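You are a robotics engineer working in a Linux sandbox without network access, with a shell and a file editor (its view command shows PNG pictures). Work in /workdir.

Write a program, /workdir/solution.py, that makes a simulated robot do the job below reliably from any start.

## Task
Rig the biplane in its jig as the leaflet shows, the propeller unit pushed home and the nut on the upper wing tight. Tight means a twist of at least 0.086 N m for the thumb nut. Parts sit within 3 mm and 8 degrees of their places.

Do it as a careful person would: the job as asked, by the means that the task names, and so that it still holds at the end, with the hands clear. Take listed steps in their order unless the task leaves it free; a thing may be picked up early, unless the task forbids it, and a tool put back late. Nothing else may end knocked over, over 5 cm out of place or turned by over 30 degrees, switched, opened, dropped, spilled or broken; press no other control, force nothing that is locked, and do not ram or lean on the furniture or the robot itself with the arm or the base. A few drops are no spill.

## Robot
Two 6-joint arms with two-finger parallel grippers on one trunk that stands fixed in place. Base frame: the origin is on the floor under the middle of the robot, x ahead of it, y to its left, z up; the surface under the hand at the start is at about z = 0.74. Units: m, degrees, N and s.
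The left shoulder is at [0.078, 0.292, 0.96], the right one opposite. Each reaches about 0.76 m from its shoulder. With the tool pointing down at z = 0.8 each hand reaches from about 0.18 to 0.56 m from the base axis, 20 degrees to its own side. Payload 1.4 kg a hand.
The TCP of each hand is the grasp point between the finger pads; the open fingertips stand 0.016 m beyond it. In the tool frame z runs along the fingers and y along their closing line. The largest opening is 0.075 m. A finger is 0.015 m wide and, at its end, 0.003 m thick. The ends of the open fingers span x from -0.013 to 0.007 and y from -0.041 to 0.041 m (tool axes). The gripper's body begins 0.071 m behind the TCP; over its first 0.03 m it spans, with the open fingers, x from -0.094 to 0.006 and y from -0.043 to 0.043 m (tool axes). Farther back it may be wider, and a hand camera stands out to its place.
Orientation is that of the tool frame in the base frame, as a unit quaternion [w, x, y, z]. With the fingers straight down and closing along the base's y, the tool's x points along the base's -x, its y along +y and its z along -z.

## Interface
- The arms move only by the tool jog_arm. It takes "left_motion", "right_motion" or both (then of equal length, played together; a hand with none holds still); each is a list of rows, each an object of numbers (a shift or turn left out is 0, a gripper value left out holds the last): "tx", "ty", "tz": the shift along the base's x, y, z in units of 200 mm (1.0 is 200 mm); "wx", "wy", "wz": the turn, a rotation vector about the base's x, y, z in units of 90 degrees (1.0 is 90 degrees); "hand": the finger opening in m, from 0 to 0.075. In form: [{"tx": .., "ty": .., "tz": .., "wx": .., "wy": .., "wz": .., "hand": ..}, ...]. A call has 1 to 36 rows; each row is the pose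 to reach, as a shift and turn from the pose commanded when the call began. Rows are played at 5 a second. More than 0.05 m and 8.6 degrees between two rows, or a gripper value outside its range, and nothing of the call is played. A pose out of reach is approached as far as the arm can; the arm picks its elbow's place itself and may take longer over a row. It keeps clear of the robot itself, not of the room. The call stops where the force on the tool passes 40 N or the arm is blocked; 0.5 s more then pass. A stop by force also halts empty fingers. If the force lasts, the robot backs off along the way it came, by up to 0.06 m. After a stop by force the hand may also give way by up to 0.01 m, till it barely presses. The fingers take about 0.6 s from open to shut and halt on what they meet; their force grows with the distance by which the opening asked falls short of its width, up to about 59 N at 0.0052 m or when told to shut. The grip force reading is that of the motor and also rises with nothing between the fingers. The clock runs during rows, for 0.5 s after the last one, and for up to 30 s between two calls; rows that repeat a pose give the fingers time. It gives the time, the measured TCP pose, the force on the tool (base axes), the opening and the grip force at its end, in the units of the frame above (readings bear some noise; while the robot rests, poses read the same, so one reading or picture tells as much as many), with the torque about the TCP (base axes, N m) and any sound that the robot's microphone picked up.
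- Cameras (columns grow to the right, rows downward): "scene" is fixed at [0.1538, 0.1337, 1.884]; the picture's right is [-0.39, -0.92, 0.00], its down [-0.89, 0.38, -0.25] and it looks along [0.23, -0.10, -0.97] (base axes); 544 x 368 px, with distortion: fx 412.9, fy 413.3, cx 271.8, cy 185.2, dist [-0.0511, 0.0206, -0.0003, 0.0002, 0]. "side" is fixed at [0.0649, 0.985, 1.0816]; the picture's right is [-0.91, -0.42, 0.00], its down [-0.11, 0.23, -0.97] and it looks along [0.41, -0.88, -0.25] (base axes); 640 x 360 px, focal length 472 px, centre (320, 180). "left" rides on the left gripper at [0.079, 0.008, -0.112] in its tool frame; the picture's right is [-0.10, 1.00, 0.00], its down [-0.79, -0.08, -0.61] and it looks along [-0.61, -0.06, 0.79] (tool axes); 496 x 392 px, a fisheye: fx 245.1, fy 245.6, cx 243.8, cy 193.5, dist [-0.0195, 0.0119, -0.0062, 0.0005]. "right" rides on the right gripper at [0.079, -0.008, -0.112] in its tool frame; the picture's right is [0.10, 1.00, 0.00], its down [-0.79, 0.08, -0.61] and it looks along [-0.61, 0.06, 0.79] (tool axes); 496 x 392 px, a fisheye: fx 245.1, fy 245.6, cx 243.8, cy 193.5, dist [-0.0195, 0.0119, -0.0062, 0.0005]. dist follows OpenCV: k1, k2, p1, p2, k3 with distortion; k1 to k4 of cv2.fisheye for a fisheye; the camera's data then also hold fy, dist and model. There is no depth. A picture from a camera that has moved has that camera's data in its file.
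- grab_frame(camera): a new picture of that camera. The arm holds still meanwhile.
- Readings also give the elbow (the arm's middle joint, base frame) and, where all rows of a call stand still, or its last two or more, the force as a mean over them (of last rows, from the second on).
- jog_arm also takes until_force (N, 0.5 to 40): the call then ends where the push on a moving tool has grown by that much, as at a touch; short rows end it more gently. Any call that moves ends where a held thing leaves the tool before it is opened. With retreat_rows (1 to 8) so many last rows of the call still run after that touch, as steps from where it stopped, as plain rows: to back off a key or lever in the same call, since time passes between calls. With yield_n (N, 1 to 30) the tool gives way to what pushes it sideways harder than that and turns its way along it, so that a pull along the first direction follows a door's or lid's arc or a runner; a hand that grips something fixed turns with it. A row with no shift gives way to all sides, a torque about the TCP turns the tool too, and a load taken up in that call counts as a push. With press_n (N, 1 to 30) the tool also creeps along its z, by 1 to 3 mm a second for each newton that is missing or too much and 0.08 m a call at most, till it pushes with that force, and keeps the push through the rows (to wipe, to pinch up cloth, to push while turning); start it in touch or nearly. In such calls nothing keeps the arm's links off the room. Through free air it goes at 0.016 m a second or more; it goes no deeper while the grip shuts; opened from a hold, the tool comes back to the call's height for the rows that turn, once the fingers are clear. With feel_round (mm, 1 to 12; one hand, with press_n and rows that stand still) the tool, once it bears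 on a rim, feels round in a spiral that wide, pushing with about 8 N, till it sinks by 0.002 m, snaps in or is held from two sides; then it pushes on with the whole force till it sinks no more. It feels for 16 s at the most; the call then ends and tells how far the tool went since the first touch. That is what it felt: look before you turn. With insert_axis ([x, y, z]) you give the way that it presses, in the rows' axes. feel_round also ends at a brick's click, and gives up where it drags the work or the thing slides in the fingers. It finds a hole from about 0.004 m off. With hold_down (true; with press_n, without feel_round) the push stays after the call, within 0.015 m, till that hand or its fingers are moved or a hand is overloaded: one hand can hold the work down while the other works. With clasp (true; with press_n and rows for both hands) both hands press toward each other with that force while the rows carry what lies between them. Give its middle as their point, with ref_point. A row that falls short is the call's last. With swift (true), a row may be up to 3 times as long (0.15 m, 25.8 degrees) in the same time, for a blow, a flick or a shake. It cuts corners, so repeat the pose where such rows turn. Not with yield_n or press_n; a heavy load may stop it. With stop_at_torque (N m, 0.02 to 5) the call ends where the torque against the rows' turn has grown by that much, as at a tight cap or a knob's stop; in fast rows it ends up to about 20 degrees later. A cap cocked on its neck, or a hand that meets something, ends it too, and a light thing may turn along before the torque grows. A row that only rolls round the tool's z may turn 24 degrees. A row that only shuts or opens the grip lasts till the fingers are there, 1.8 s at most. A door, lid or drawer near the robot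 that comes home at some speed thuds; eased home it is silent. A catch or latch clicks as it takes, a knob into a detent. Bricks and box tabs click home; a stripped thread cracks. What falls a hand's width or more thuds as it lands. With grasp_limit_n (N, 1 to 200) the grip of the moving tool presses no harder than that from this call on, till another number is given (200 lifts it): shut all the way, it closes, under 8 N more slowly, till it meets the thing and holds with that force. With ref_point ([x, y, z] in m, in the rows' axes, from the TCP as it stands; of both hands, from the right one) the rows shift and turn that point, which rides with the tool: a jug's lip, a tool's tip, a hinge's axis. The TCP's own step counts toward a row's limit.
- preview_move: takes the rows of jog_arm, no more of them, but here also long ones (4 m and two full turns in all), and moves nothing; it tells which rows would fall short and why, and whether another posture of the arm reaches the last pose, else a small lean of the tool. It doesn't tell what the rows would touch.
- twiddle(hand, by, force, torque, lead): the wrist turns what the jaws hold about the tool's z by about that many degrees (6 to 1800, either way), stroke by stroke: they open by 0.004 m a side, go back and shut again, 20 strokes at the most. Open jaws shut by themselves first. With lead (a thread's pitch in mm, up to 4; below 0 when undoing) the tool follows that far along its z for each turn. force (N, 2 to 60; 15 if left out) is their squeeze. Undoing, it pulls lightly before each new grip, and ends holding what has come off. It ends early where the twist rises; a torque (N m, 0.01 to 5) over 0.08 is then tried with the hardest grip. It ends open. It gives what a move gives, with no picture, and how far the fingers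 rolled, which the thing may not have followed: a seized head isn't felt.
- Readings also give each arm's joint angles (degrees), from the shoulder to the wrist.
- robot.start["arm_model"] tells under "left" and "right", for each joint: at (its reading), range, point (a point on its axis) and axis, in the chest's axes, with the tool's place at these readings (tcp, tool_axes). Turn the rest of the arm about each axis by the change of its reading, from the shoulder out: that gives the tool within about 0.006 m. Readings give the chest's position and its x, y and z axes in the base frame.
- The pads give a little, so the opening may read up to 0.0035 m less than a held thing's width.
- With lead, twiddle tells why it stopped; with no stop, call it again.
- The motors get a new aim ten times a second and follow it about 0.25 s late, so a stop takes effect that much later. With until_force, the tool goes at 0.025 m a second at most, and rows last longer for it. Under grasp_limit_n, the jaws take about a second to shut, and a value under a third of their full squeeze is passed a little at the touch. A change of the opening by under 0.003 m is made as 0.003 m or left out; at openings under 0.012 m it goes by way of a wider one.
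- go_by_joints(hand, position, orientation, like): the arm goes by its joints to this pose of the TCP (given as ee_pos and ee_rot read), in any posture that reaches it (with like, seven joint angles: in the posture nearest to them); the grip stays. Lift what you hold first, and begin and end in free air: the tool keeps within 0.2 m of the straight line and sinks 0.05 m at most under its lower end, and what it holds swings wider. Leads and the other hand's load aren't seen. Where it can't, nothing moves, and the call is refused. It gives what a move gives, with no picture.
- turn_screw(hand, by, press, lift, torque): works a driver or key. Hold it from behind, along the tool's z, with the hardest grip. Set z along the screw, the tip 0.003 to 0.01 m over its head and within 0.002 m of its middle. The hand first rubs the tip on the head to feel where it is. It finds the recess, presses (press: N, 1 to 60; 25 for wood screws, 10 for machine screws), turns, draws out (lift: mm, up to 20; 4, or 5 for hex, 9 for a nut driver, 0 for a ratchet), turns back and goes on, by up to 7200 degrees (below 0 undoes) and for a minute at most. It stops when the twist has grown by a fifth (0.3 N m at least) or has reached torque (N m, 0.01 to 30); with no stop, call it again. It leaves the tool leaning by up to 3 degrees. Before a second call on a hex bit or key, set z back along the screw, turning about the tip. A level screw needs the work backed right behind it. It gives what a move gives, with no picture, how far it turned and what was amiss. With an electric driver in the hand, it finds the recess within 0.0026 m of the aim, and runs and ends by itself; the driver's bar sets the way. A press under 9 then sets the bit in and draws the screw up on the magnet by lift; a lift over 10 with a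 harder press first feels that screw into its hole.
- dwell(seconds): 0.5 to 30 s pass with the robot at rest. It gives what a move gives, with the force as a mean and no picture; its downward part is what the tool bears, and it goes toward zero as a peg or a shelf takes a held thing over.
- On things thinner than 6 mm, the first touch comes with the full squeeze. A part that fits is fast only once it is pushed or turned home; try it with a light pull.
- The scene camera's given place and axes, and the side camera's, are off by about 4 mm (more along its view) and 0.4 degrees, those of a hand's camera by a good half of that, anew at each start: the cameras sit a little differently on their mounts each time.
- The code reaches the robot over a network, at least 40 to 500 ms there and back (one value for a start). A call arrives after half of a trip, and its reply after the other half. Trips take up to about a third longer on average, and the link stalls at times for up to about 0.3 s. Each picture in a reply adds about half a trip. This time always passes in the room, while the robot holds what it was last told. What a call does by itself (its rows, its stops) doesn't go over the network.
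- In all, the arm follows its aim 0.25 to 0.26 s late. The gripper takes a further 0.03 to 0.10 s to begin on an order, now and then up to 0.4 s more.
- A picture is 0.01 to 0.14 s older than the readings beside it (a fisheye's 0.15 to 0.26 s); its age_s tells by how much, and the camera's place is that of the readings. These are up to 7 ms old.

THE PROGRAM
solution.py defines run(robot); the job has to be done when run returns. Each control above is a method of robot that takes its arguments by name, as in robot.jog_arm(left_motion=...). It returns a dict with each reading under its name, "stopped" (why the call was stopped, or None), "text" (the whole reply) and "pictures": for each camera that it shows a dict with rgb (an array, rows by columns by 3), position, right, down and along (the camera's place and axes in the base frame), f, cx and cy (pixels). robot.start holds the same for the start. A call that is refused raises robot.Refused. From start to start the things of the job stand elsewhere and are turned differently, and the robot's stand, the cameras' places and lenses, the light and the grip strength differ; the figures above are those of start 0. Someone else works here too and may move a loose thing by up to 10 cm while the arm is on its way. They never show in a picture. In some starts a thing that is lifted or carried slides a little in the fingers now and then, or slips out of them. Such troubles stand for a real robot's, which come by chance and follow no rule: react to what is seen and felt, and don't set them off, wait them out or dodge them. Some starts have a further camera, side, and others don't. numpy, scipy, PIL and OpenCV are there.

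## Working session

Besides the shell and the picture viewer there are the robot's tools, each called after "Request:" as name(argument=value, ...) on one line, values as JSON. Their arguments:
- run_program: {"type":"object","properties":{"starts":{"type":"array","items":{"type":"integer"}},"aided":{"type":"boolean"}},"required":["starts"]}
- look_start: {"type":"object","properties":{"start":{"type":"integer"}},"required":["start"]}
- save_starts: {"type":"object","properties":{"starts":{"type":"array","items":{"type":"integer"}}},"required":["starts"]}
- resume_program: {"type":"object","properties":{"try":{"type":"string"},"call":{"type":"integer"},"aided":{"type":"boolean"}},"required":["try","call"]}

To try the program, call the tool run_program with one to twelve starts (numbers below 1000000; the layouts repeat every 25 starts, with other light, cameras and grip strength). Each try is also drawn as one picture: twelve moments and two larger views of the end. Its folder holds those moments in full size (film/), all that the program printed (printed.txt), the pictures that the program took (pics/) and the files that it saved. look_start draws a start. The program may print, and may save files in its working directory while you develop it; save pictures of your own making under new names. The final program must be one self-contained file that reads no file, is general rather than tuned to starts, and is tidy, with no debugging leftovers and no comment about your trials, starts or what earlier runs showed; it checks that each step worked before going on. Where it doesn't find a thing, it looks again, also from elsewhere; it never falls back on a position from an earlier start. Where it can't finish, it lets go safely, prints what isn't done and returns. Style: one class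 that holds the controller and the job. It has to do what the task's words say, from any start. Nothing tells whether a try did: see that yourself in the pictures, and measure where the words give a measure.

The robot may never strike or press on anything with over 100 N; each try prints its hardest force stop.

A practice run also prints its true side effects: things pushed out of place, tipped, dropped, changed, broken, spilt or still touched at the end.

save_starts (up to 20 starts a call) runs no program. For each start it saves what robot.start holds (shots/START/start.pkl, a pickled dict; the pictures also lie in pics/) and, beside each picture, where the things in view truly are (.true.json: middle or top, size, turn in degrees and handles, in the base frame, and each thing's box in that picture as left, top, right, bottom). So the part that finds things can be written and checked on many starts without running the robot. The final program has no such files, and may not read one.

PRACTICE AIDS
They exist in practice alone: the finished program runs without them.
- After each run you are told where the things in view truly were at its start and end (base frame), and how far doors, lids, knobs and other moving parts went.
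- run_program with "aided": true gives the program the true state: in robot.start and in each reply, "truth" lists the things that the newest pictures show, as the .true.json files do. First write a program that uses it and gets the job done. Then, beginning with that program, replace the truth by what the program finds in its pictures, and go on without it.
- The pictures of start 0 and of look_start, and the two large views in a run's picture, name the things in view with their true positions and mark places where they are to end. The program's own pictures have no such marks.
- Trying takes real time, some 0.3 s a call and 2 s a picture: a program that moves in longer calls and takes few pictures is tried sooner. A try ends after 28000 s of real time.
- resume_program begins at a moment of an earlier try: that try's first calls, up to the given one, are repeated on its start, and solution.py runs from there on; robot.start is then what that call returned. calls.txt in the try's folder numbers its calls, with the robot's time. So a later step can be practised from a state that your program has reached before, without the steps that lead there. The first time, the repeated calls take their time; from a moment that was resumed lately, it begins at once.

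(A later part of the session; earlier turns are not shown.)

```bash
cd /workdir; cat src/e_sense.py
```

```text
class Rigger:
    """The controller of both arms and the job."""

    def __init__(self, robot):
        self.robot, self.rng = robot, np.random.default_rng(0)
        self.nodes, self.state, self.covariance = {}, np.zeros(0), np.zeros((0, 0))
        self.shapes = {name: build(entry[0]()) for name, entry in FIXTURES.items()}
        self.shapes.update({name: build(part.model(), 5) for name, part in PARTS.items()})
        self.pieces = [Bag(link=link, jaw=jaw, shape=build(solids, spacing)) for link, jaw, spacing, solids in robot_pieces()]
        self.present, self.fitted, self.unsure, self.arms = [], [], set(), {}
        self.surveyed, self.tight, self.turned, self.twists = False, False, 0, []
        start = robot.start
        self.lenses = {camera: lens_of(start["pictures"][camera]) for camera in HANDS + ("scene",)}
        self.add_node("scene", None, camera_pose(start["pictures"]["scene"]), six((5, 5, 10), 0.5))
        for hand in HANDS:
            shoulder = np.add(start["chest position"], start["arm_model"][hand]["point"][0] * (X + Y))
            self.add_node(hand + " base", None, pose(shoulder), six(12, 1))
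            errors = self.add_states(np.r_[np.array([1, 1.5, 1.5, 3, 3, 3, 0.01, 0.05, 0.1, 0.3, 0.4, 0.4]) * DEG, DRIFT])
            self.state[errors][6:12] = np.array([0, 0.05, 0.1, 0.6, 0.7, 0.5]) * DEG
            self.arms[hand] = Bag(base=pose(shoulder), errors=errors, q=None, command=None, width=OPEN, opening=OPEN, load=None,
                                  grip=None, friction=FRICTION.copy(), pulses=np.array([PULSE, PULSE]), offset=np.zeros(3))
            mount = inverse(self.read_pose(start, hand)) @ camera_pose(start["pictures"][hand])
            self.add_node(hand, hand + " tool", mount, six(1.8, 0.22))
        self.note(start)
        for name in self.shapes:
            self.add_node(name, None, pose(), six(1, 1))

    # ---- what is believed

    def add_states(self, sigmas):
        span = slice(len(self.state), len(self.state) + len(sigmas))
        self.state = np.r_[self.state, 0 * sigmas]
        self.covariance = np.pad(self.covariance, (0, len(sigmas)))
        self.covariance[span, span] = np.diag(sigmas**2)
        return span

    def learn(self, before, rows, misses, weights):
        """A step of the filter's iterated update.  Gives the covariance that it would leave."""
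        weighted = rows.T * weights
        learnt = np.linalg.solve(np.eye(len(before)) + self.covariance @ weighted @ rows, self.covariance)
        self.state = before + learnt @ weighted @ (misses + rows @ (self.state - before))
        return (learnt + learnt.T) / 2

    def add_node(self, name, parent, anchor, sigmas):
        self.nodes[name] = Bag(parent=parent, anchor=anchor, span=self.add_states(sigmas))

    def put(self, name, place, sigmas, parent=None):
        """Starts anew with the belief that a thing is at a pose, lying still or riding with a parent."""
        node = self.nodes[name]
        node.parent, node.anchor = parent, place if parent is None else inverse(self.where(parent)) @ place
        self.state[node.span], self.covariance[node.span], self.covariance[:, node.span] = 0, 0, 0
        self.loosen(name, sigmas)
        if name not in self.present:
            self.present.append(name)

    def loosen(self, name, sigmas):
        """Allows for a thing having shifted and turned about its middle, or about the pads that hold it."""
        node = self.nodes[name]
        middle = node.anchor[:3, :3] @ self.shapes[name].middle if name in self.shapes else np.zeros(3)
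        root = lever(node.anchor[:3, 3] - PAD if name in self.held() else -middle) * sigmas
        self.covariance[node.span, node.span] += root @ root.T

    def forget(self, name):
        if name in self.present:
            self.present.remove(name)

    def held(self):
        return [arm.load for arm in self.arms.values()]

    def holder(self, name):
        return next((hand for hand, arm in self.arms.items() if arm.load == name), None)

    def riders(self, *names):
        """Some things and all that is fitted on them."""
        on_top = [other for other in self.fitted if self.nodes[other].parent in names]
        return list(names) + (self.riders(*on_top) if on_top else [])

    def flex(self, hand, q):
        """How far the links truly are from the motors' angles."""
        offset, sag, drift = self.state[self.arms[hand].errors].reshape(3, 6)
        return offset + drift + sag * weight_torques(links(np.eye(4), q + offset))

    def frames(self, hand, q=None):
        q = self.arms[hand].q if q is None else q
        return links(self.where(hand + " base"), q + self.flex(hand, q))

    def reach(self, hand, tools):
        """The motors' angles that truly bring the tool to poses."""
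        q = joints_for(self.where(hand + " base"), tools)
        return q - self.flex(hand, q - self.state[self.arms[hand].errors][:6])

    def where(self, name):
        if name.endswith(" tool"):
            return self.frames(name.split()[0])[6]
        node = self.nodes[name]
        own = shifted(node.anchor, self.state[node.span])
        return own if node.parent is None else self.where(node.parent) @ own

    def slopes(self, name):
        """How a thing shifts and turns about the origin with the filter's state."""
        if name is None:
            return np.zeros((6, len(self.state)))
        if name.endswith(" tool"):
            hand = name.split()[0]
            frames, out = self.frames(hand), self.slopes(hand + " base")
            twists = screws(frames)
            out[:, self.arms[hand].errors] = np.hstack([twists, twists * weight_torques(frames), twists])
            return out
        node = self.nodes[name]
        out, axes = self.slopes(node.parent), np.eye(3) if node.parent is None else self.where(node.parent)[:3, :3]
        out[:, node.span] = lever(-self.where(name)[:3, 3]) @ np.kron(np.eye(2), axes)
        return out

    def middle(self, name):
        return apply(self.where(name), self.shapes[name].middle)

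    def doubt(self, name, reference="jig", covariance=None):
        """By how much a thing or a tool may be off from where it is believed to be beside another."""
        point, radius = (self.middle(name), self.shapes[name].radius) if name in self.shapes else (self.where(name)[:3, 3], 0.03)
        slopes = np.r_[1, 1, 1, [0.6 * radius] * 3][:, None] * (lever(point) @ (self.slopes(name) - self.slopes(reference)))
        return np.sqrt(np.trace(slopes @ (self.covariance if covariance is None else covariance) @ slopes.T))

    @staticmethod
    def read_pose(reply, hand):
        return pose(reply[hand + "_ee_pos"], Rotation.from_quat(np.roll(reply[hand + "_ee_rot"], -1)).as_rotvec())

    def note(self, reply):
        """Takes in the readings of a reply."""
        for hand, arm in self.arms.items():
            q = (np.delete(reply[hand + "_joint angles"], 2) - [0, 0, 90, 0, 90, 0]) * JOINT_SIGNS[hand] * DEG
            frames, weights = links(arm.base, q), 1 / six(0.1, 0.05)
            system = np.vstack([weights[:, None] * (lever(frames[6, :3, 3]) @ screws(frames)), np.eye(6) / (0.035 * DEG)])
            misses = np.r_[weights * difference(self.read_pose(reply, hand), frames[6]), np.zeros(6)]
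            self.assume(hand, q + np.linalg.lstsq(system, misses, rcond=None)[0])
            arm.width, (arm.bias, arm.band) = reply[hand + "_gripper_width"], self.friction(hand, arm.q)

    def friction(self, hand, q):
        """The middles and half widths of the joints' dead bands at postures."""
        torques = np.abs(weight_torques(links(np.eye(4), q)))
        return [own + growth * torques for own, growth in zip(self.arms[hand].friction, LOAD_FRICTION)]

    def assume(self, hand, q):
        """Has the arm at these angles; what was learnt about its last posture fades with the way."""
        arm = self.arms[hand]
        way = 0 if arm.q is None else norm(q - arm.q)
        arm.q, drift = q, slice(arm.errors.stop - 6, arm.errors.stop)
        kept = np.exp(-way / 0.8 - 0.1 * min(way / (0.1 * DEG), 1)**2)
        self.state[drift] *= kept
        self.covariance[drift] *= kept
        self.covariance[:, drift] *= kept
        self.covariance[drift, drift] += np.diag(DRIFT**2) * (1 - kept**2)
        self.loosen(hand + " base", six(0.3, 0) * np.sqrt(way))

    def jolt(self, hand, size):
        """Allows for an arm having given way."""
        drift = slice(self.arms[hand].errors.stop - 6, self.arms[hand].errors.stop)
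        self.covariance[drift, drift] += np.diag(size * DRIFT)**2

    # ---- seeing

    def arm_bodies(self, hand):
        frames, half = self.frames(hand), self.arms[hand].width / 2
        return [(piece.shape, frames[piece.link] @ pose(piece.jaw * half * Y)) for piece in self.pieces]

    def bodies(self):
        """The shapes and poses of all that is known, and which of them have no colours to rely on."""
        bodies = [(self.shapes[name], self.where(name)) for name in self.present] + self.arm_bodies("left") + self.arm_bodies("right")
        return bodies, [i for i in range(len(bodies)) if i >= len(self.present) or self.present[i] == "leaflet"]

    def edges_of(self, camera, names, spacing):
        bodies, vague = self.bodies()
        wanted, arms = [self.present.index(name) for name in names], range(len(self.present), len(bodies))
        return outline(bodies, wanted, self.lenses[camera], self.where(camera), spacing, arms, [i for i in vague if i not in wanted])

    def edge_rows(self, camera, edges):
        """The edge points' pixels as now believed, and how they move along their normals with the state."""
        groups = [(edges.body == i, self.present[i]) for i in np.unique(edges.body)]
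        points = np.zeros_like(edges.point)
        for k, name in groups:
            points[k] = apply(self.where(name), edges.point[k])
        pixels, slopes = edge_slopes(self.lenses[camera], self.where(camera), points, edges.normal)
        rows, eye = np.zeros((len(points), len(self.state))), self.slopes(camera)
        for k, name in groups:
            rows[k] = slopes[k] @ (self.slopes(name) - eye)
        return pixels, slopes, rows

    def edge_noise(self, camera, edges, sigma=0.5):
        return (sigma**2 + (0.3 * MM * self.lenses[camera].focal[0] / edges.depth)**2) / edges.weight

    def shoot(self, camera):
        """Takes a picture; again, with new readings, if the arm has crept on since the last ones."""
        arm = self.arms.get(camera)
        for _ in range(3):
            picture = self.robot.grab_frame(camera=camera)["pictures"][camera]
            if not arm:
                break
            before, offset = arm.q, (links(arm.base, arm.q)[6] @ self.nodes[camera].anchor)[:3, 3] - picture["position"]
            if norm(offset - arm.offset) < 1.5 * MM:
                break
            self.note(self.robot.dwell(seconds=0.5))
            if norm(arm.q - before) < 0.2 * DEG:
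                arm.offset = offset
                break
        return Bag(camera=camera, lens=self.lenses[camera], image=picture["rgb"].astype(np.float32), tint=np.zeros(3), seen={})

    def render(self, shot, stride, name=None):
        """Pixels on a grid, all over the picture or round one thing, and what they are believed to show."""
        low, high = np.zeros(2), shot.lens.size
        if name:
            corners = project(shot.lens, apply(inverse(self.where(shot.camera)) @ self.where(name), self.shapes[name].corners))
            low, high = np.clip([corners.min(0), corners.max(0) + 1], 0, high)
            stride = max(stride, int(np.sqrt(np.prod(high - low) / 3000)))
        pixels = np.stack(np.meshgrid(*(np.arange(int(a), int(b), stride) for a, b in zip(low, high))), -1)
        bodies, vague = self.bodies()
        hit = cast(bodies, self.where(shot.camera), rays_of(shot.lens, pixels.reshape(-1, 2)))
        hit.pixel, hit.grid, hit.area = pixels.reshape(-1, 2), pixels.shape[:2], stride**2
        hit.vague = np.isin(hit.body, vague) | ~in_picture(shot.lens, hit.pixel)
        hit.seen = tone(shot.image[hit.pixel[:, 1], hit.pixel[:, 0]]) - shot.tint
        return hit

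    def balance(self, shot):
        """Finds the picture's brightness and colour cast."""
        hit = self.render(shot, 11)
        usable = (hit.body >= 0) & ~hit.vague
        if usable.sum() > 10:
            shot.tint = shot.tint + np.median(hit.seen[usable] - tone(hit.colour[usable]), 0)

    def fit(self, shot, names, least=0.3):
        """Fits things' edges to a picture and, if they fit well enough, learns from it.  Gives how well."""
        camera, before, covariance = shot.camera, self.state.copy(), self.covariance
        scale = 1
        for _ in range(3):
            edges = self.edges_of(camera, names, 9)
            if len(edges.depth) < 6:
                break
            _, slopes, _ = self.edge_rows(camera, edges)
            relative = self.slopes(names[0]) - self.slopes(camera)
            loose = relative @ covariance @ relative.T
            spread = scale * np.sqrt(np.mean(((slopes @ loose) * slopes).sum(1)))
            if spread < 0.8:
                break
            step = best_step(match(shot.image, edges, int(min(3 * spread + 3, 48)), shot.tint), slopes, scale**2 * loose, self.rng)
            self.state = self.state + covariance @ relative.T @ np.linalg.solve(loose + 1e-12 * np.eye(6), step)
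            if spread < 4:
                break
            scale *= 0.3
        for reach, sigmas in ((5, (2, 1.4, 1)), (3, (1, 0.7, 0.6))):
            edges = self.edges_of(camera, names, 5)
            if len(edges.depth) < 6:
                self.state = before
                return None
            match(shot.image, edges, reach, shot.tint)
            for sigma in sigmas:
                pixels, _, rows = self.edge_rows(camera, edges)
                miss, sure = choose(edges, ((pixels - edges.pixel) * edges.normal).sum(1), sigma)
                learnt = self.learn(before, rows, miss, sure / self.edge_noise(camera, edges, sigma))
        counts = np.minimum(edges.contrast / 0.4, 1) * edges.weight
        for i in np.unique(edges.body):
            k = edges.body == i
            shot.seen[self.present[i]] = Bag(count=counts[k].sum(), fit=counts[k] @ sure[k] / (counts[k].sum() + 1e-9))
        quality = counts @ sure / (counts.sum() + 1)
        if quality >= least:
            self.covariance = learnt
        else:
            self.state = before
        return quality

    def find_fingers(self, shot):
        """Learns how a hand's camera sits from where it sees the rims of the fingers."""
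        hand, before = shot.camera, self.state.copy()
        rims = np.array(FINGER_RIMS) * MM + self.arms[hand].width / 2 * Y
        rims = np.concatenate([rims, rims[:, ::-1] * [1, -1, 1]])
        points = apply(self.where(hand + " tool"), np.linspace(rims[:, :-1], rims[:, 1:], 9).reshape(9, -1, 3))
        middles = (points[1:] + points[:-1]).reshape(-1, 3) / 2
        sides = np.tile([tone(np.array(PAINTS["robot"])), [np.nan] * 3], (len(middles), 1, 1))
        for reach, sigma in ((9, 3), (6, 2), (4, 1.2), (3, 0.8)):
            ways = np.diff(project(shot.lens, apply(inverse(self.where(hand)), points)), axis=0).reshape(-1, 2)
            normals = unit(ways)[:, ::-1] * [-1, 1]
            pixels, slopes = edge_slopes(shot.lens, self.where(hand), middles, normals)
            edges = match(shot.image, Bag(pixel=pixels, normal=normals, length=8 * norm(ways), sides=sides), reach, shot.tint)
            miss, sure = choose(edges, np.zeros(len(pixels)), sigma)
            learnt = self.learn(before, slopes @ (self.slopes(hand + " tool") - self.slopes(hand)), miss, sure / sigma**2)
        self.covariance = learnt

    def look(self, camera):
        """Takes a picture and learns from all the things that it shows."""
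        shot = self.shoot(camera)
        self.balance(shot)
        parts = [name for name in self.present if name in PARTS]
        for name in parts:
            self.loosen(name, six(0.04, 0.03))
        doubts = {name: self.doubt(name) for name in self.present if name != "jig"}
        steady = ["jig"] + [name for name in doubts if doubts[name] < 1.5 * MM and name not in self.held() + ["leaflet"]]
        shot.quality = self.fit(shot, steady, 0.35)
        if shot.quality is not None and shot.quality < 0.35 and camera in HANDS:
            self.jolt(camera, 3)
            shot.quality = self.fit(shot, steady)
        self.balance(shot)
        for name in sorted(doubts, key=lambda name: name in PARTS):
            if name not in steady:
                self.fit(shot, [name], 0.4)
        for name in parts:
            if name in shot.seen and shot.seen[name].count > 8 + 200 * self.shapes[name].radius * (name not in self.fitted + self.held()):
                if shot.seen[name].fit < 0.35 or name in self.held() or self.fits_partly(shot, name):
                    self.refit(shot, name)
                if name in self.fitted and name != "nut" and not self.is_home(name, 0.5 * MM):
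                    self.reseat(shot, name)
        self.unsure |= {name for name in parts if name in shot.seen and shot.seen[name].count > 12 and shot.seen[name].fit < 0.2}
        return shot

    def refit(self, shot, name):
        """Tries whether a part fits a picture clearly better if it is taken to have moved."""
        covariance, seen = self.covariance.copy(), shot.seen[name]
        least = max(1.25 * seen.fit, 0.55 if name in self.fitted and name not in PLANE else 0.38)
        sigmas = six((0.7, 0.3, 0.7), (1, 2, 1)) if name in self.held() else six(0.7, 1.5)
        slid = [six(80 * self.shapes[name].radius * (X + (Z if name in self.held() else Y)), 0.3)] * self.fits_partly(shot, name)
        for doubt in [sigmas] + slid + [4.5 * sigmas] * int(seen.fit < 0.35):
            self.loosen(name, doubt)
            if (self.fit(shot, [name], least) or 0) >= least:
                return
        self.covariance, shot.seen[name] = covariance, seen

    def reseat(self, shot, name):
        """Takes a part to be in its seat if that fits a picture as well as the present belief."""
        state, covariance, node, seen = self.state.copy(), self.covariance.copy(), Bag(**vars(self.nodes[name])), shot.seen[name]
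        self.put(name, self.seat_of(name), six(0.4, 0.8), SEATS[name].on)
        if self.fit(shot, [name], 0) is None or shot.seen[name].fit < max(0.95 * seen.fit, 0.3):
            self.state, self.covariance, self.nodes[name], shot.seen[name] = state, covariance, node, seen
        log("reseat", name, "%.2f %.2f" % (seen.fit, shot.seen[name].fit), self.gaps(name).ravel() / MM)

    @staticmethod
    def sees(shot, name):
        """Whether a picture bears out that a thing is where it is believed to be."""
        return name in shot.seen and shot.seen[name].count > 5 and shot.seen[name].fit > 0.3

    def fits_partly(self, shot, name):
        """Whether a part that isn't fitted fits a picture no better than it would after sliding along its length."""
        return name not in self.fitted and bool(shot.seen[name].fit < 0.3 + 2 * self.shapes[name].radius)

    def belie(self, shots, name):
        """Whether pictures that ought to show a thing do not."""
        return sum(shot.seen[name].count for shot in shots if name in shot.seen) > 20 and not any(self.sees(shot, name) for shot in shots)

    def evidence(self, shot, name):
        """For each of a part's paints, how much better each pixel fits it than what lies behind; and that scene."""
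        self.forget(name)
        behind = self.render(shot, 2)
        expected = tone(behind.colour).reshape(behind.grid + (3,))
        seen = tone(cv2.blur(shot.image, (2, 2), anchor=(0, 0))[::2, ::2]) - shot.tint
        usual = np.nan_to_num([mismatch(seen, np.roll(expected, (i, j), (0, 1))) for i, j in ((0, 0), (1, 0), (-1, 0), (0, 1), (0, -1))], nan=3).min(0)
        usable = ~behind.vague.reshape(behind.grid)
        return {paint: np.clip(np.minimum(usual, 6) - np.minimum(mismatch(seen, tone(0.9 * np.array(PAINTS[paint]))), 6), -4, 4) * usable
                for paint in set(self.shapes[name].paints)}, behind

    def search(self, shot, name, near=None):
        """Looks for a loose part in a picture, anywhere on the bench or near a point, in all the ways that it can lie.
        Gives whether it was found."""
        shape, part, eye = self.shapes[name], PARTS[name], self.where(shot.camera)
        believed = [self.where(name)] if self.sees(shot, name) else []
        before = self.state.copy(), self.covariance.copy(), Bag(**vars(self.nodes[name])), list(self.present)
        evidence, behind = self.evidence(shot, name)
        spots = apply(eye, rays_of(shot.lens, behind.pixel + 0.5) * behind.depth[:, None])
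        odds = np.maximum(cv2.blur(evidence[part.paint], (2, 2)).ravel() - 0.8, 0)**2
        odds *= (norm(np.maximum(np.abs(spots - self.middle("bench")) - np.ptp(self.shapes["bench"].corners, axis=0) / 2, 0)) < 0.12)
        if near is not None:
            odds *= norm(spots - near) < shape.radius + 0.06
        terrain, some = self.terrain(), self.rng.permutation(len(shape.skin))[:120]
        points, paints = shape.skin[some], shape.skin_paints[some]

        def rest(places):
            world = apply(places, points)
            places[:, 2, 3] += (np.maximum(height_at(terrain, world), TABLE) - world[..., 2]).max(1)
            return places

        def merit(places):
            pixels = np.rint(project(shot.lens, apply(inverse(eye) @ places, points)) / 2 - 0.25).astype(int)
            u, v = np.clip(pixels, 0, np.array(behind.grid[::-1]) - 1).transpose(2, 0, 1)
            return sum(evidence[paint][v[:, paints == paint], u[:, paints == paint]].sum(1) for paint in set(paints))

        choices = [self.try_pose(shot, name, place, evidence, 2) for place in believed]
        for up, tilt in itertools.product(part.ups, (0, 5)) if odds.sum() >= 4 else ():
            n = 2500
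            places = turned(Z, self.rng.uniform(0, 2 * np.pi, n)) @ upright(up)
            spot, anchor = spots[self.rng.choice(len(odds), n, p=odds / odds.sum())], self.rng.choice(points[paints == part.paint], n)
            ray = eye[:3, 3] - spot
            for _ in range(2):
                held = (places @ np.c_[anchor, np.ones(n)][..., None])[:, :3, 0]
                lift = np.clip(held[:, 2] - spot[:, 2], 0, 0.08) / ray[:, 2]
                places[:, :3, 3] += spot + lift[:, None] * ray - held
                places = rest(places)
            for size in (1, 0.6, 0.35, 0.2):
                elite = places[np.argsort(-merit(places))[:30]]
                steps = self.rng.normal(size=(360, 6)) * six((5, 5, 0), (tilt, tilt, 12)) * size
                centred = shifted(np.repeat(elite, 12, 0) @ pose(shape.middle), steps) @ pose(-shape.middle)
                places = np.concatenate([elite, rest(centred)])
            place, count = places[merit(places).argmax()], 12 if name == "nut" and not up[2] and not tilt and shot.camera in HANDS else 1
            for turn in np.arange(count) * 2 * np.pi / count:
                spun = shifted(place @ pose(shape.middle), np.r_[0 * Z, turn * Z]) @ pose(-shape.middle)
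                choices.append(self.try_pose(shot, name, spun, evidence, 1 + 0.6 * tilt))
        best = max(choices, key=lambda choice: choice.merit, default=Bag(merit=0))
        self.state, self.covariance, self.nodes[name], self.present = before
        if best.merit > 0:
            self.put(name, best.place, six(1, 2))
            self.covariance[self.nodes[name].span, self.nodes[name].span] += best.covariance
        return best.merit > 0

    def try_pose(self, shot, name, place, evidence, tilt):
        """Fits a part from a guessed pose, leaving the beliefs about all else as they are, and rates it.
        Upright poses count for more, and so do those that are given less leave to tilt.  The nut's outline tells too little."""
        span, coarse = self.nodes[name].span, max(1, norm(place[:3, 3] - self.where(shot.camera)[:3, 3]) / 0.5)
        self.put(name, place, six((3 * coarse, 3 * coarse, 0.4 * tilt), (tilt, tilt, 6)))
        state, covariance = self.state.copy(), self.covariance.copy()
        quality = self.fit(shot, [name], 0) or 0
        hit = self.render(shot, 1, name)
        own = (hit.body == self.present.index(name)) & in_picture(shot.lens, hit.pixel)
        paints, (u, v) = np.array(self.shapes[name].paints)[hit.face[own]], hit.pixel[own].T // 2
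        total = sum(evidence[paint][v[paints == paint], u[paints == paint]].sum() for paint in set(paints))
        odds = (1 if place[2, 2] > 0.8 else 0.8) * (1 - 0.04 * tilt) * (0.02 + relief(hit, own)**2 if name == "nut" and shot.camera in HANDS else 1)
        choice = Bag(place=self.where(name), covariance=self.covariance[span, span], merit=(total - 0.4 * own.sum()) * hit.area * quality * odds)
        self.state, self.covariance = state, covariance
        return choice
```

```bash
cd /workdir; cat src/a_geometry.py; cat /tmp/q2.py /tmp/q3.py /tmp/q4.py; cat tools/ed.py build.py
```

```text
"""Rigs the wooden biplane in its jig.

Every thing on the bench has a small model made of convex solids.  One Kalman
filter holds the poses of all things and the errors of both arms and is fed
with the models' edges as found in the pictures.  Grips, views and paths are
planned on a height map, and the soft joints are nudged until a part stands
over its seat.  Lengths are in m and angles in rad, but the models are in mm.
"""
import contextlib
import itertools
from types import SimpleNamespace as Bag

import cv2
import numpy as np
from scipy.spatial import ConvexHull, cKDTree
from scipy.spatial.transform import Rotation

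MM, DEG = 1e-3, np.pi / 180
X, Y, Z = np.eye(3)
HANDS = ("left", "right")
OTHER = {"left": "right", "right": "left"}


# ---------------------------------------------------------------- geometry

def norm(v):
    return np.linalg.norm(v, axis=-1)


def unit(v):
    return v / (norm(v)[..., None] + 1e-12)


def skew(v):
    """The matrices of the cross product with v."""
    v = np.asarray(v, float)
    m = np.zeros(v.shape + (3,))
    m[..., 2, 1], m[..., 0, 2], m[..., 1, 0] = v[..., 0], v[..., 1], v[..., 2]
    return m - m.swapaxes(-1, -2)


def pose(place=(0, 0, 0), turn=(0, 0, 0)):
    """Poses (4 by 4) from places and rotation vectors."""
    place, turn = np.broadcast_arrays(np.asarray(place, float), np.asarray(turn, float))
    angle = np.sqrt((turn * turn).sum(-1))[..., None, None] + 1e-12
    k = skew(turn) / angle
    m = np.zeros(place.shape[:-1] + (4, 4))
    m[..., :3, :3] = np.eye(3) + np.sin(angle) * k + (1 - np.cos(angle)) * (k @ k)
    m[..., :3, 3], m[..., 3, 3] = place, 1
    return m


def turned(axis, angle):
    return pose(turn=np.multiply.outer(angle, axis))


def from_axes(x, y, z, place):
    m = pose(place + 0 * x)
    m[..., :3, :3] = np.stack([x, y, z], -1)
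    return m


def upright(up):
    """The shortest turn that points a direction upward."""
    axis = np.cross(unit(np.array(up, float)), Z)
    return turned(unit(axis) if norm(axis) > 1e-6 else X, np.arctan2(norm(axis), unit(np.array(up, float))[2]))


def inverse(m):
    out = np.zeros(m.shape)
    out[..., :3, :3] = m[..., :3, :3].swapaxes(-1, -2)
    out[..., :3, 3:] = -out[..., :3, :3] @ m[..., :3, 3:]
    out[..., 3, 3] = 1
    return out


def apply(m, points):
    """Points (n by 3) or one point, moved by one pose or by many."""
    points = np.asarray(points, float)
    if points.ndim == 1:
        return m[..., :3, :3] @ points + m[..., :3, 3]
    return points @ m[..., :3, :3].swapaxes(-1, -2) + m[..., None, :3, 3]


def rotvec(m):
    return Rotation.from_matrix(m[..., :3, :3]).as_rotvec()


def shifted(m, step):
    """The pose m, shifted and turned about its own origin by six numbers."""
    out = pose(turn=step[..., 3:]) @ m
    out[..., :3, 3] = m[..., :3, 3] + step[..., :3]
    return out


def difference(to, start):
    """The six numbers that take one pose to another."""
    return np.r_[to[:3, 3] - start[:3, 3], rotvec(to @ inverse(start))]


def lever(point):
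    """Takes a shift and turn about the origin to the same about a point."""
    m = np.eye(6)
    m[:3, 3:] = -skew(point)
    return m


def pick(u, count):
    """Whole numbers under a count from numbers between -1 and 1."""
    return np.minimum((u + 1) / 2 * count, count - 1).astype(int)


def six(shift, turn):
    """Six numbers from shifts in mm and turns in degrees."""
    return np.r_[np.broadcast_to(shift, 3) * MM, np.broadcast_to(turn, 3) * DEG]


# -------------------------------------------------------------------- arms

UPPER_ARM, FOREARM, WRIST, TOOL = 0.264, (0.245, 0.06), 0.074, (0.1664, 0.044)
JOINT_PLACES = [(0, 0, 0), (0.02, 0, 0), (0, 0, UPPER_ARM), (FOREARM[0], 0, FOREARM[1]), (WRIST, 0, 0), (0, 0, 0)]
JOINT_AXES = np.array([Z, Y, Y, Y, Z, X])
JOINT_SIGNS = {"left": np.array([-1, 1, 1, 1, 1, -1]), "right": np.array([1, 1, 1, 1, -1, 1])}
JOINT_LOW = np.array([-110, -70, -57, -85, -78, -115]) * DEG
JOINT_HIGH = np.array([110, 110, 78, 85, 78, 115]) * DEG
FLANGE = pose((TOOL[0], 0, -TOOL[1]), 90 * DEG * Y)
STIFFNESS = np.array([80, 80, 80, 10, 10, 10.0])
# The middle and the half width of the band in which a command doesn't move a joint, and how they grow with each N m of load.
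FRICTION = np.array([[0, 0, 0, 0, 0, 0], [0.6, 0.62, 0.7, 1.4, 1.25, 0.9]]) * DEG
FRICTION_RANGE = FRICTION + np.array([[[-1.2], [-0.5]], [[1.2], [0.8]]]) * DEG
LOAD_FRICTION = np.array([[0, -0.028, -0.03, 0, 0, 0], [0, 0.108, 0.07, 0, 0, 0]]) * DEG
PULSE = np.array([0.95, 2.6, 1.5, 1.5, 1.55, 1.15]) * DEG
PULSE_GAIN = np.array([0.38, 0.7, 0.45, 0.42, 0.45, 0.42])
SCATTER = np.array([0.06, 0.2, 0.22, 0.12, 0.07, 0.07]) * DEG


def links(base, q):
    """The frames of the six links and of the tool."""
    out = [base]
    for j in range(6):
        out.append(out[-1] @ pose(JOINT_PLACES[j], q[..., j, None] * JOINT_AXES[j]))
    return np.stack(out[1:] + [out[-1] @ FLANGE], -3)


def screws(frames):
    """How the tool moves about the origin with each joint (6 by 6)."""
    axes = (frames[..., :6, :3, :3] @ JOINT_AXES[:, :, None])[..., 0]
    return np.concatenate([np.cross(frames[..., :6, :3, 3], axes), axes], -1).swapaxes(-1, -2)


def weight_torques(frames):
    """What the arm's own weight asks of each joint."""
    masses = [(0, 0, 0, 0), (1.3, 0, 0, 0.13), (1.0, 0.12, 0, 0.03), (0.45, 0.04, 0, 0.02), (0.4, 0.02, 0, 0.02), (0.8, 0.075, 0, -0.005)]
    twists, total, out = screws(frames), 0, []
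    for j in reversed(range(6)):
        force = -9.81 * masses[j][0] * Z
        moment = np.cross(apply(frames[..., j, :, :], masses[j][1:]), force)
        total = total + np.concatenate([force + 0 * moment, moment], -1)
        out.append((twists[..., j] * total).sum(-1))
    return np.stack(out[::-1], -1)


def joints_for(base, tool):
    """The joint angles of tool poses; out of reach the elbow's is beyond its range."""
    m = inverse(base) @ tool
    wrist = m[..., :3, 3] - TOOL[0] * m[..., :3, 2] - TOOL[1] * m[..., :3, 0]
    q1 = np.arctan2(wrist[..., 1], wrist[..., 0])
    m = turned(Z, -q1) @ m
    along, across = m[..., :3, 2], m[..., :3, 1]
    q5 = np.arcsin(np.clip(along[..., 1], -1, 1))
    pitch = np.arctan2(-along[..., 2], along[..., 0])
    sin, cos = np.sin(pitch), np.cos(pitch)
    level = across[..., 1] * np.cos(q5) - (across[..., 0] * cos - across[..., 2] * sin) * np.sin(q5)
    q6 = np.arctan2(across[..., 0] * sin + across[..., 2] * cos, level)
    r = np.hypot(wrist[..., 0], wrist[..., 1]) - JOINT_PLACES[1][0] - WRIST * cos
    z = wrist[..., 2] + WRIST * sin
    forearm = np.hypot(*FOREARM)
    bend = np.arccos(np.clip((r * r + z * z - UPPER_ARM**2 - forearm**2) / (2 * UPPER_ARM * forearm), -1, 1))
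    q2 = np.arctan2(r, z) - np.arctan2(forearm * np.sin(bend), UPPER_ARM + forearm * np.cos(bend))
    q3 = bend - np.arctan2(*FOREARM)
    return np.stack([q1, q2, q3, pitch - q2 - q3, q5, q6], -1)


def joint_room(q):
    """How far the joints are from the nearest end of a range."""
    return np.minimum(q - JOINT_LOW, JOINT_HIGH - q).min(-1)


def leeway(q):
    """The same, but counting less for a stretched elbow, which has to go far for a little more reach."""
    return np.minimum(joint_room(q), (q[..., 2] - JOINT_LOW[2]) / 2)


import sys,re; sys.path.insert(0,'/workdir/lib')
from dbg import *
np.set_printoptions(precision=1,suppress=True,linewidth=220)
import os
for d in sorted(glob.glob('/workdir/runs/04[67]_*')):
    run=os.path.basename(d); L=open(d+'/log.txt').read()
    m=re.search(r'\] stance (\w+) (\[.*\])',L)
    if not m: continue
    hand=m.group(1); R={c:(k,kw,rep) for c,k,kw,rep in replies(run)}
    cs=[int(x) for x in re.findall(r'\[(\d+)\] stroke',L)][:20]
    tips=np.array([[float(v) for v in x.split()] for x in re.findall(r'stroke.*tip \[(.*)\]',L)][:20])
    z=lambda c:R[c][2][hand+'_ee_pos'][2]*1000
    q=lambda c:np.delete(R[c][2][hand+'_joint angles'],2)
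    cs=[c for c in cs if all(R[c+i][0]=='jog_arm' for i in(-2,-1,0,1,2) if i!=-2)]
    d1=np.array([z(c)-z(c-1) for c in cs]); d2=np.array([z(c+1)-z(c) for c in cs]); d3=np.array([z(c+2)-z(c+1) for c in cs])
    j=np.array([q(c)-q(c-1) for c in cs])
    print(run[4:],hand[0],m.group(2)[:24],'stroke dz %.1f sd %.1f max %.1f | open %.1f sd %.1f max %.1f | back %.1f sd %.1f | both max %.1f'%(d1.mean(),d1.std(),d1.max(),d2.mean(),d2.std(),d2.max(),d3.mean(),d3.std(),(d1+d2).max()),'dj2,3 %.2f %.2f'%(j[:,1].mean(),j[:,2].mean()),'tipz %.1f..%.1f'%(tips[:,2].min(),tips[:,2].max()))
import sys,re,os; sys.path.insert(0,'/workdir/lib')
from dbg import *
FLIP=pose(16.3*MM*Z)@turned(X,np.pi)
def test(r,shot):
    node,state,cov=Bag(**vars(r.nodes['nut'])),r.state.copy(),r.covariance.copy()
    places=[r.where('nut'),r.where('nut')@FLIP]
    ev=r.evidence(shot,'nut')[0]; out=[]
    for p in places:
        c=r.try_pose(shot,'nut',p,ev,2); out.append((c.merit/(1 if p[2,2]>.8 else .8),shot.seen['nut'].fit if 'nut' in shot.seen else 0))
    return out
for run in sys.argv[1:]:
    d=glob.glob('/workdir/runs/%s*'%run)[0]; L=open(d+'/log.txt').read()
    takes=[int(x) for x in re.findall(r'\[(\d+)\] take nut',L)]; fit=[int(x) for x in re.findall(r'\[(\d+)\] MARK fitted nut',L)]
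    if not fit: continue
    s=[]
    for m in re.finditer(r'\[(\d+)\] look (left|right).* nut (\d+)/',L):
        c,n=int(m.group(1)),int(m.group(3))
        if n>=18 and (takes[0]-18<c<=takes[-1]+8 or fit[0]-2<=c<=fit[0]):
            r,shot=load(run,c); o=test(r,shot); tag='H' if 'nut' in r.held() else 'F' if c>=fit[0]-2 else 'T'
            s.append('%s%d:%.2f'%(tag,c,o[1][0]/max(o[0][0],1e-9) if o[0][0]>0 else 99))
    print(run[4:],' '.join(s),flush=True)
import sys,re,os; sys.path.insert(0,'/workdir/lib')
from dbg import *
np.set_printoptions(precision=1,suppress=True,linewidth=200)
for run in sys.argv[1:]:
    d=glob.glob('/workdir/runs/%s*'%run)[0]; L=open(d+'/log.txt').read()
    c=int(re.findall(r'\[(\d+)\] MARK fitted nut',L)[0]); self,_=load(run,max(s for s in snaps(run) if s<=c))
    if 'nut' not in self.fitted: self.fitted.append('nut')
    seat, terrain, choices = self.seat_of("nut"), self.terrain("nut"), []
    for hand, lean, side in itertools.product(HANDS, np.arange(10, 58, 4) * DEG, np.arange(-30, 31, 15) * DEG):
        x, y, _ = -apply(inverse(seat), self.arms[hand].base[:3, 3])
        beyond = (NUT_GRIP[2] + THREAD - 2.5 * MM - 8 * MM * np.sin(lean)) / np.cos(lean)
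        tool = pose(NUT_GRIP) @ turned(Z, np.arctan2(y, x) + side) @ turned(Y, np.pi - lean) @ pose((1 * MM, 0, beyond - 16 * MM))
        q = self.reach(hand, seat @ turned(Z, np.array([-0.35, 0, 0.35]) * STROKE) @ tool)
        if joint_room(q).min() > 2 * DEG:
            path, wobble = self.stroke(hand, tool, q.mean(0))
            ok=joint_room(path).min() > 4 * DEG and self.fits(hand, path, terrain, 4 * MM, NUT_OPENING, False, 0.5 * MM).all()
            fr=self.frames(hand,path)[:,6]; z=apply(fr@inverse(tool),NUT_GRIP)[...,2].ravel(); 
            tilt=norm(rotvec((seat @ turned(Z, np.linspace(0.5, -0.5, 9) * STROKE) @ tool)@inverse(fr))[:,:2])/DEG
            choices.append((wobble + 0.1 * MM * max(12 - joint_room(q).min() / DEG, 0), hand,lean/DEG,side/DEG,ok,q.mean(0)[2]/DEG,wobble/MM,(z-z[0])/MM,tilt.max()))
    print(run)
    for ch in sorted(choices,key=lambda c:c[0])[:14]: print('  %.2f'%(ch[0]/MM),'%s lean %.0f side %.0f ok %d j3 %.0f wobble %.2f'%ch[1:7],ch[7],'tilt %.1f'%ch[8])
def sub(f,a,b,n=1):
    f='/workdir/src/'+f if '/' not in f else f
    s=open(f).read(); assert s.count(a)>=1,(f,a); assert n==0 or s.count(a)==1,('many',f,a); open(f,'w').write(s.replace(a,b))
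def cut(f,a,b,new):
    """replace from the start of a up to (not including) b"""
    f='/workdir/src/'+f if '/' not in f else f
    s=open(f).read(); i=s.index(a); j=len(s) if b is None else s.index(b,i+1); open(f,'w').write(s[:i]+new+s[j:])
import glob,sys,re
src=''.join(open(f).read() for f in sorted(glob.glob('/workdir/src/[a-x]_*.py')))
clean=''.join(l for l in src.splitlines(True) if not re.match(r'\s+(log|self\.show|self\.checkpoint)\(',l))
open('/workdir/lib/core.py','w').write(clean)
if len(sys.argv)>1 and sys.argv[1]=='final': open('/workdir/solution.py','w').write(clean)
else: open('/workdir/solution.py','w').write(src+open('/workdir/src/z_dev.py').read()+(open(sys.argv[1]).read() if len(sys.argv)>1 else ''))
```

```bash
cd /workdir; cat src/z_dev.py; cat lib/dbg.py
```

```text
# ======================================================= development harness
import os, pickle, time, traceback, json
np.set_printoptions(precision=2, suppress=True, linewidth=200)
SHORT = {"lower wing": "LW", "upper wing": "UW", "left strut": "LS", "right strut": "RS"}
KEEP_OUT = ("robot", "shapes", "pieces")


def log(*a):
    with open("log.txt", "a") as f:
        print("[%d]" % Spy.calls, *a, file=f)


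def ypr(m):
    return Rotation.from_matrix(m[:3, :3]).as_euler("ZYX", degrees=True)


def mmdeg(v):
    return np.r_[v[:3] / MM, v[3:] / DEG]


class Spy:
    calls = 0

    def __init__(s, robot):
        s._r, s.start, s.Refused, s.last = robot, robot.start, robot.Refused, robot.start

    def __getattr__(s, k):
        f = getattr(s._r, k)

        def call(**kw):
            Spy.calls += 1
            try:
                reply = f(**kw)
            except s.Refused as e:
                log("REFUSED", k, str(e)[:300])
                raise
            if k != "grab_frame":
                s.last = reply
            if "sound" in reply["text"].lower() or "heard" in reply["text"].lower():
                log("SOUND", [line for line in reply["text"].split("\n") if "sound" in line.lower() or "heard" in line.lower()])
            if reply.get("stopped") or "out of reach" in reply["text"]:
                log("STOP", k, reply["stopped"] or "out of reach")
            with open("replies.pkl", "ab") as g:
                pickle.dump((Spy.calls, k, kw, {a: b for a, b in reply.items() if a != "pictures"}), g)
            return reply
        return call


class Dev(Rigger):
    def memory(self):
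        return {k: v for k, v in vars(self).items() if k not in KEEP_OUT}

    def snap(self, shot):
        os.makedirs("snaps", exist_ok=True)
        light = Bag(**{**vars(shot), "image": shot.image.astype(np.uint8)})
        memory = {**self.memory(), "covariance": self.covariance.astype(np.float32)}
        pickle.dump((memory, light), open("snaps/%04d.pkl" % shot.call, "wb"))

    def shoot(self, camera):
        shot = super().shoot(camera)
        shot.call = Spy.calls
        self.snap(shot)
        return shot

    def look(self, camera, *a, **k):
        t = time.process_time()
        shot = super().look(camera, *a, **k)
        self.snap(shot)
        log("look", camera, "q %.2f" % (shot.quality or 0), " ".join("%s %d/%.2f" % (SHORT.get(n, n[:3]), s.count, s.fit) for n, s in shot.seen.items() if s.count > 3 and (n in PARTS or n == "jig")))
        return shot

    def search(self, shot, name, *a, **k):
        found = super().search(shot, name, *a, **k)
        log("search", name, shot.camera, found, *((self.relative(name),) if found else ()))
        self.snap(shot)
        return found

    def settle(self, hand, goal, tolerance):
        c = Spy.calls
        done = super().settle(hand, goal, tolerance)
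        log("settle", hand, done, mmdeg(difference(goal, self.where(hand + " tool"))), "in %d" % (Spy.calls - c))
        return done

    def travel(self, hand, goal, *a):
        t = time.process_time()
        done = super().travel(hand, goal, *a)
        if not done or time.process_time() - t > 3:
            log("travel", hand, done, goal / DEG, "%.1fs" % (time.process_time() - t))
        return done

    def nudge(self, hand, step):
        q = self.arms[hand].q
        super().nudge(hand, step)
        log("      nudge", step / DEG, "got", (self.arms[hand].q - q) / DEG)

    def refit(self, shot, name):
        before, place = shot.seen[name].fit, self.where(name)
        super().refit(shot, name)
        if shot.seen[name].fit != before:
            log("refit", name, "%.2f -> %.2f" % (before, shot.seen[name].fit), mmdeg(difference(self.where(name), place)))

    def show(self, name, tag=""):
        log("   ", tag, "gaps", (self.gaps(name) / MM).ravel(), "rot", rotvec(inverse(self.seat_of(name)) @ self.where(name)) / DEG, "doubt %.2f" % (self.doubt(name, SEATS[name].on) / MM))

    def plan(self, name, *a, **k):
        t = time.process_time()
        p = super().plan(name, *a, **k)
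        if p is None:
            log("plan", name, "NONE")
        else:
            log("plan", name, HANDS[p.hand], p.goal, "%.1f" % p.total, "lean %.0f %.0f" % tuple(np.degrees(np.arccos(-(m @ p.tool)[2, 2])) for m in (p.start, p.end)),
                "at", p.centre / MM, "%.1fs" % (time.process_time() - t))
        return p

    def take(self, name, carry):
        done = super().take(name, carry)
        hand = HANDS[carry.hand]
        log("take", name, done, "width %.1f" % (self.arms[hand].width / MM), "force", self.robot.last[hand + "_finger_force"],
            "off plan", mmdeg(difference(self.where(name) @ carry.twin @ carry.tool, self.where(hand + " tool"))))
        return done

    def inspect(self, name):
        found = super().inspect(name)
        log("inspect", name, found, *((self.relative(name), "doubt %.1f" % (self.doubt(name) / MM)) if found else ()))
        return found

    def put_down(self, hand):
        name = self.arms[hand].load
        done = super().put_down(hand)
        log("put_down", name, done, self.relative(name))
        return done

    def set_aside(self, hand):
        log("set_aside", self.arms[hand].load)
        return super().set_aside(hand)

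    def relative(self, name, reference="jig"):
        m = inverse(self.where(reference)) @ self.where(name)
        return np.r_[m[:3, 3] / MM, ypr(m)]

    def checkpoint(self, label):
        os.makedirs("marks", exist_ok=True)
        pickle.dump(self.memory(), open("marks/%04d.pkl" % Spy.calls, "wb"))
        log("MARK", label, "clock", self.robot.last.get("clock"), "cpu %.0f" % time.process_time(), time.strftime("%H:%M:%S"))


def make(robot, cls):
    robot = Spy(robot)
    if os.path.exists("/workdir/resume.txt"):
        folder, call = open("/workdir/resume.txt").read().split()
        Spy.calls = int(call)
        robot.start = pickle.load(open("/workdir/runs/%s/start.pkl" % folder, "rb"))
        pickle.dump(robot.start, open("start.pkl", "wb"))
        r = cls(robot)
        vars(r).update(pickle.load(open("/workdir/runs/%s/marks/%04d.pkl" % (folder, int(call)), "rb")))
        return r, True
    pickle.dump(robot.start, open("start.pkl", "wb"))
    return cls(robot), False


def single_thread():
    import ctypes
    cv2.setNumThreads(1)
        lib = ctypes.CDLL(path)
        for name in ("openblas_set_num_threads", "openblas_set_num_threads64_", "scipy_openblas_set_num_threads64_", "scipy_openblas_set_num_threads"):
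            if hasattr(lib, name):
                getattr(lib, name)(1)


def run(robot):
    single_thread()
    r, resumed = make(robot, globals().get("Trial", Dev))
    try:
        r.work() if not hasattr(r, "trial") else r.trial(resumed)
    except Exception:
        log(traceback.format_exc())
        print(traceback.format_exc()[-100:])
    r.checkpoint("end")
import sys,pickle,time,glob; sys.path.insert(0,'/workdir/lib'); sys.path.insert(0,'/workdir/tools')
from core import *
np.set_printoptions(precision=2,suppress=True,linewidth=170)
def tile(ims,cols):
    H=max(i.shape[0] for i in ims); W=max(i.shape[1] for i in ims)
    ims=[cv2.copyMakeBorder(i,0,H-i.shape[0]+2,0,W-i.shape[1]+2,0) for i in ims]
    while len(ims)%cols: ims.append(np.zeros_like(ims[0]))
    return np.vstack([np.hstack(ims[r:r+cols]) for r in range(0,len(ims),cols)])
def draw(r,shot,scale=1.5,box=None,names=None,gamma=.8,text='',dots=True):
    im=shot.image[...,::-1]; x0,y0,x1,y1=box or (0,0,im.shape[1],im.shape[0])
    im=cv2.copyMakeBorder(im,400,400,400,400,0)[y0+400:y1+400,x0+400:x1+400]
    im=np.clip((np.maximum(im,0)/max(np.percentile(im,99.5),1))**gamma*255,0,255).astype(np.uint8); im=cv2.resize(im,None,fx=scale,fy=scale,interpolation=cv2.INTER_CUBIC)
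    if dots:
        e=r.edges_of(shot.camera,names or r.present,max(1,5/scale))
        for u in (e.pixel-[x0,y0]+.5)*scale-.5:
            if 1<=u[0]<im.shape[1]-1 and 0<=u[1]<im.shape[0]-1: im[int(round(u[1])),int(round(u[0]))]=(255,255,0); im[int(round(u[1])),int(round(u[0]))-1]=(90,0,90)
    if shot.camera in HANDS: im=im[::-1,::-1].copy()
    cv2.putText(im,text,(3,14),0,0.5,(255,0,255),1); return im
def around(r,shot,point,half=.04,size=400,**kw):
    P=apply(inverse(r.where(shot.camera)),point); u=np.clip(np.round(project(shot.lens,P)).astype(int),-100,650); h=int(np.clip(half/norm(P)*shot.lens.focal[0],8,240))
    return draw(r,shot,size/(2*h),(u[0]-h,u[1]-h,u[0]+h,u[1]+h),**kw)
class Still:
    def __init__(s,i): s.start=pickle.load(open(f'/workdir/shots/{i}/start.pkl','rb'))
    def grab_frame(s,camera): return s.start
def ypr(m):
    return Rotation.from_matrix(m[:3,:3]).as_euler('ZYX',degrees=True)

def load(run,call):
    """Rigger and shot of a snapshot"""
    run=glob.glob('/workdir/runs/%s*'%run)[0]
    if not hasattr(load,'r'): load.r=Rigger(Still(0))
    r=Rigger.__new__(Rigger); vars(r).update(vars(load.r))
    mem,shot=pickle.load(open(f'{run}/snaps/{int(call):04d}.pkl','rb')); vars(r).update(mem); r.covariance=r.covariance.astype(float); shot.image=shot.image.astype(np.float32)
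    import os
    for n in filter(None,os.environ.get('RE','').replace('_',' ').split(',')):
        if n in r.present:
            for _ in range(2): r.loosen(n,six(1,1.5)); r.fit(shot,[n],0)
            if os.environ.get('SAY') and n in shot.seen: print(call,n,'%.0f %.2f'%(shot.seen[n].count,shot.seen[n].fit))
    return r,shot
def mark_of(run,call):
    run=glob.glob('/workdir/runs/%s*'%run)[0]
    r=Rigger(Still(0)); vars(r).update(pickle.load(open(f'{run}/marks/{int(call):04d}.pkl','rb'))); return r
def snaps(run): return sorted(int(f[-8:-4]) for f in glob.glob('/workdir/runs/%s*/snaps/*.pkl'%run))
def replies(run):
    out=[]
    with open(glob.glob('/workdir/runs/%s*'%run)[0]+'/replies.pkl','rb') as f:
        while True:
            try: out.append(pickle.load(f))
            except EOFError: return out
def mmdeg(v): return np.r_[v[:3]/MM,v[3:]/DEG]
```

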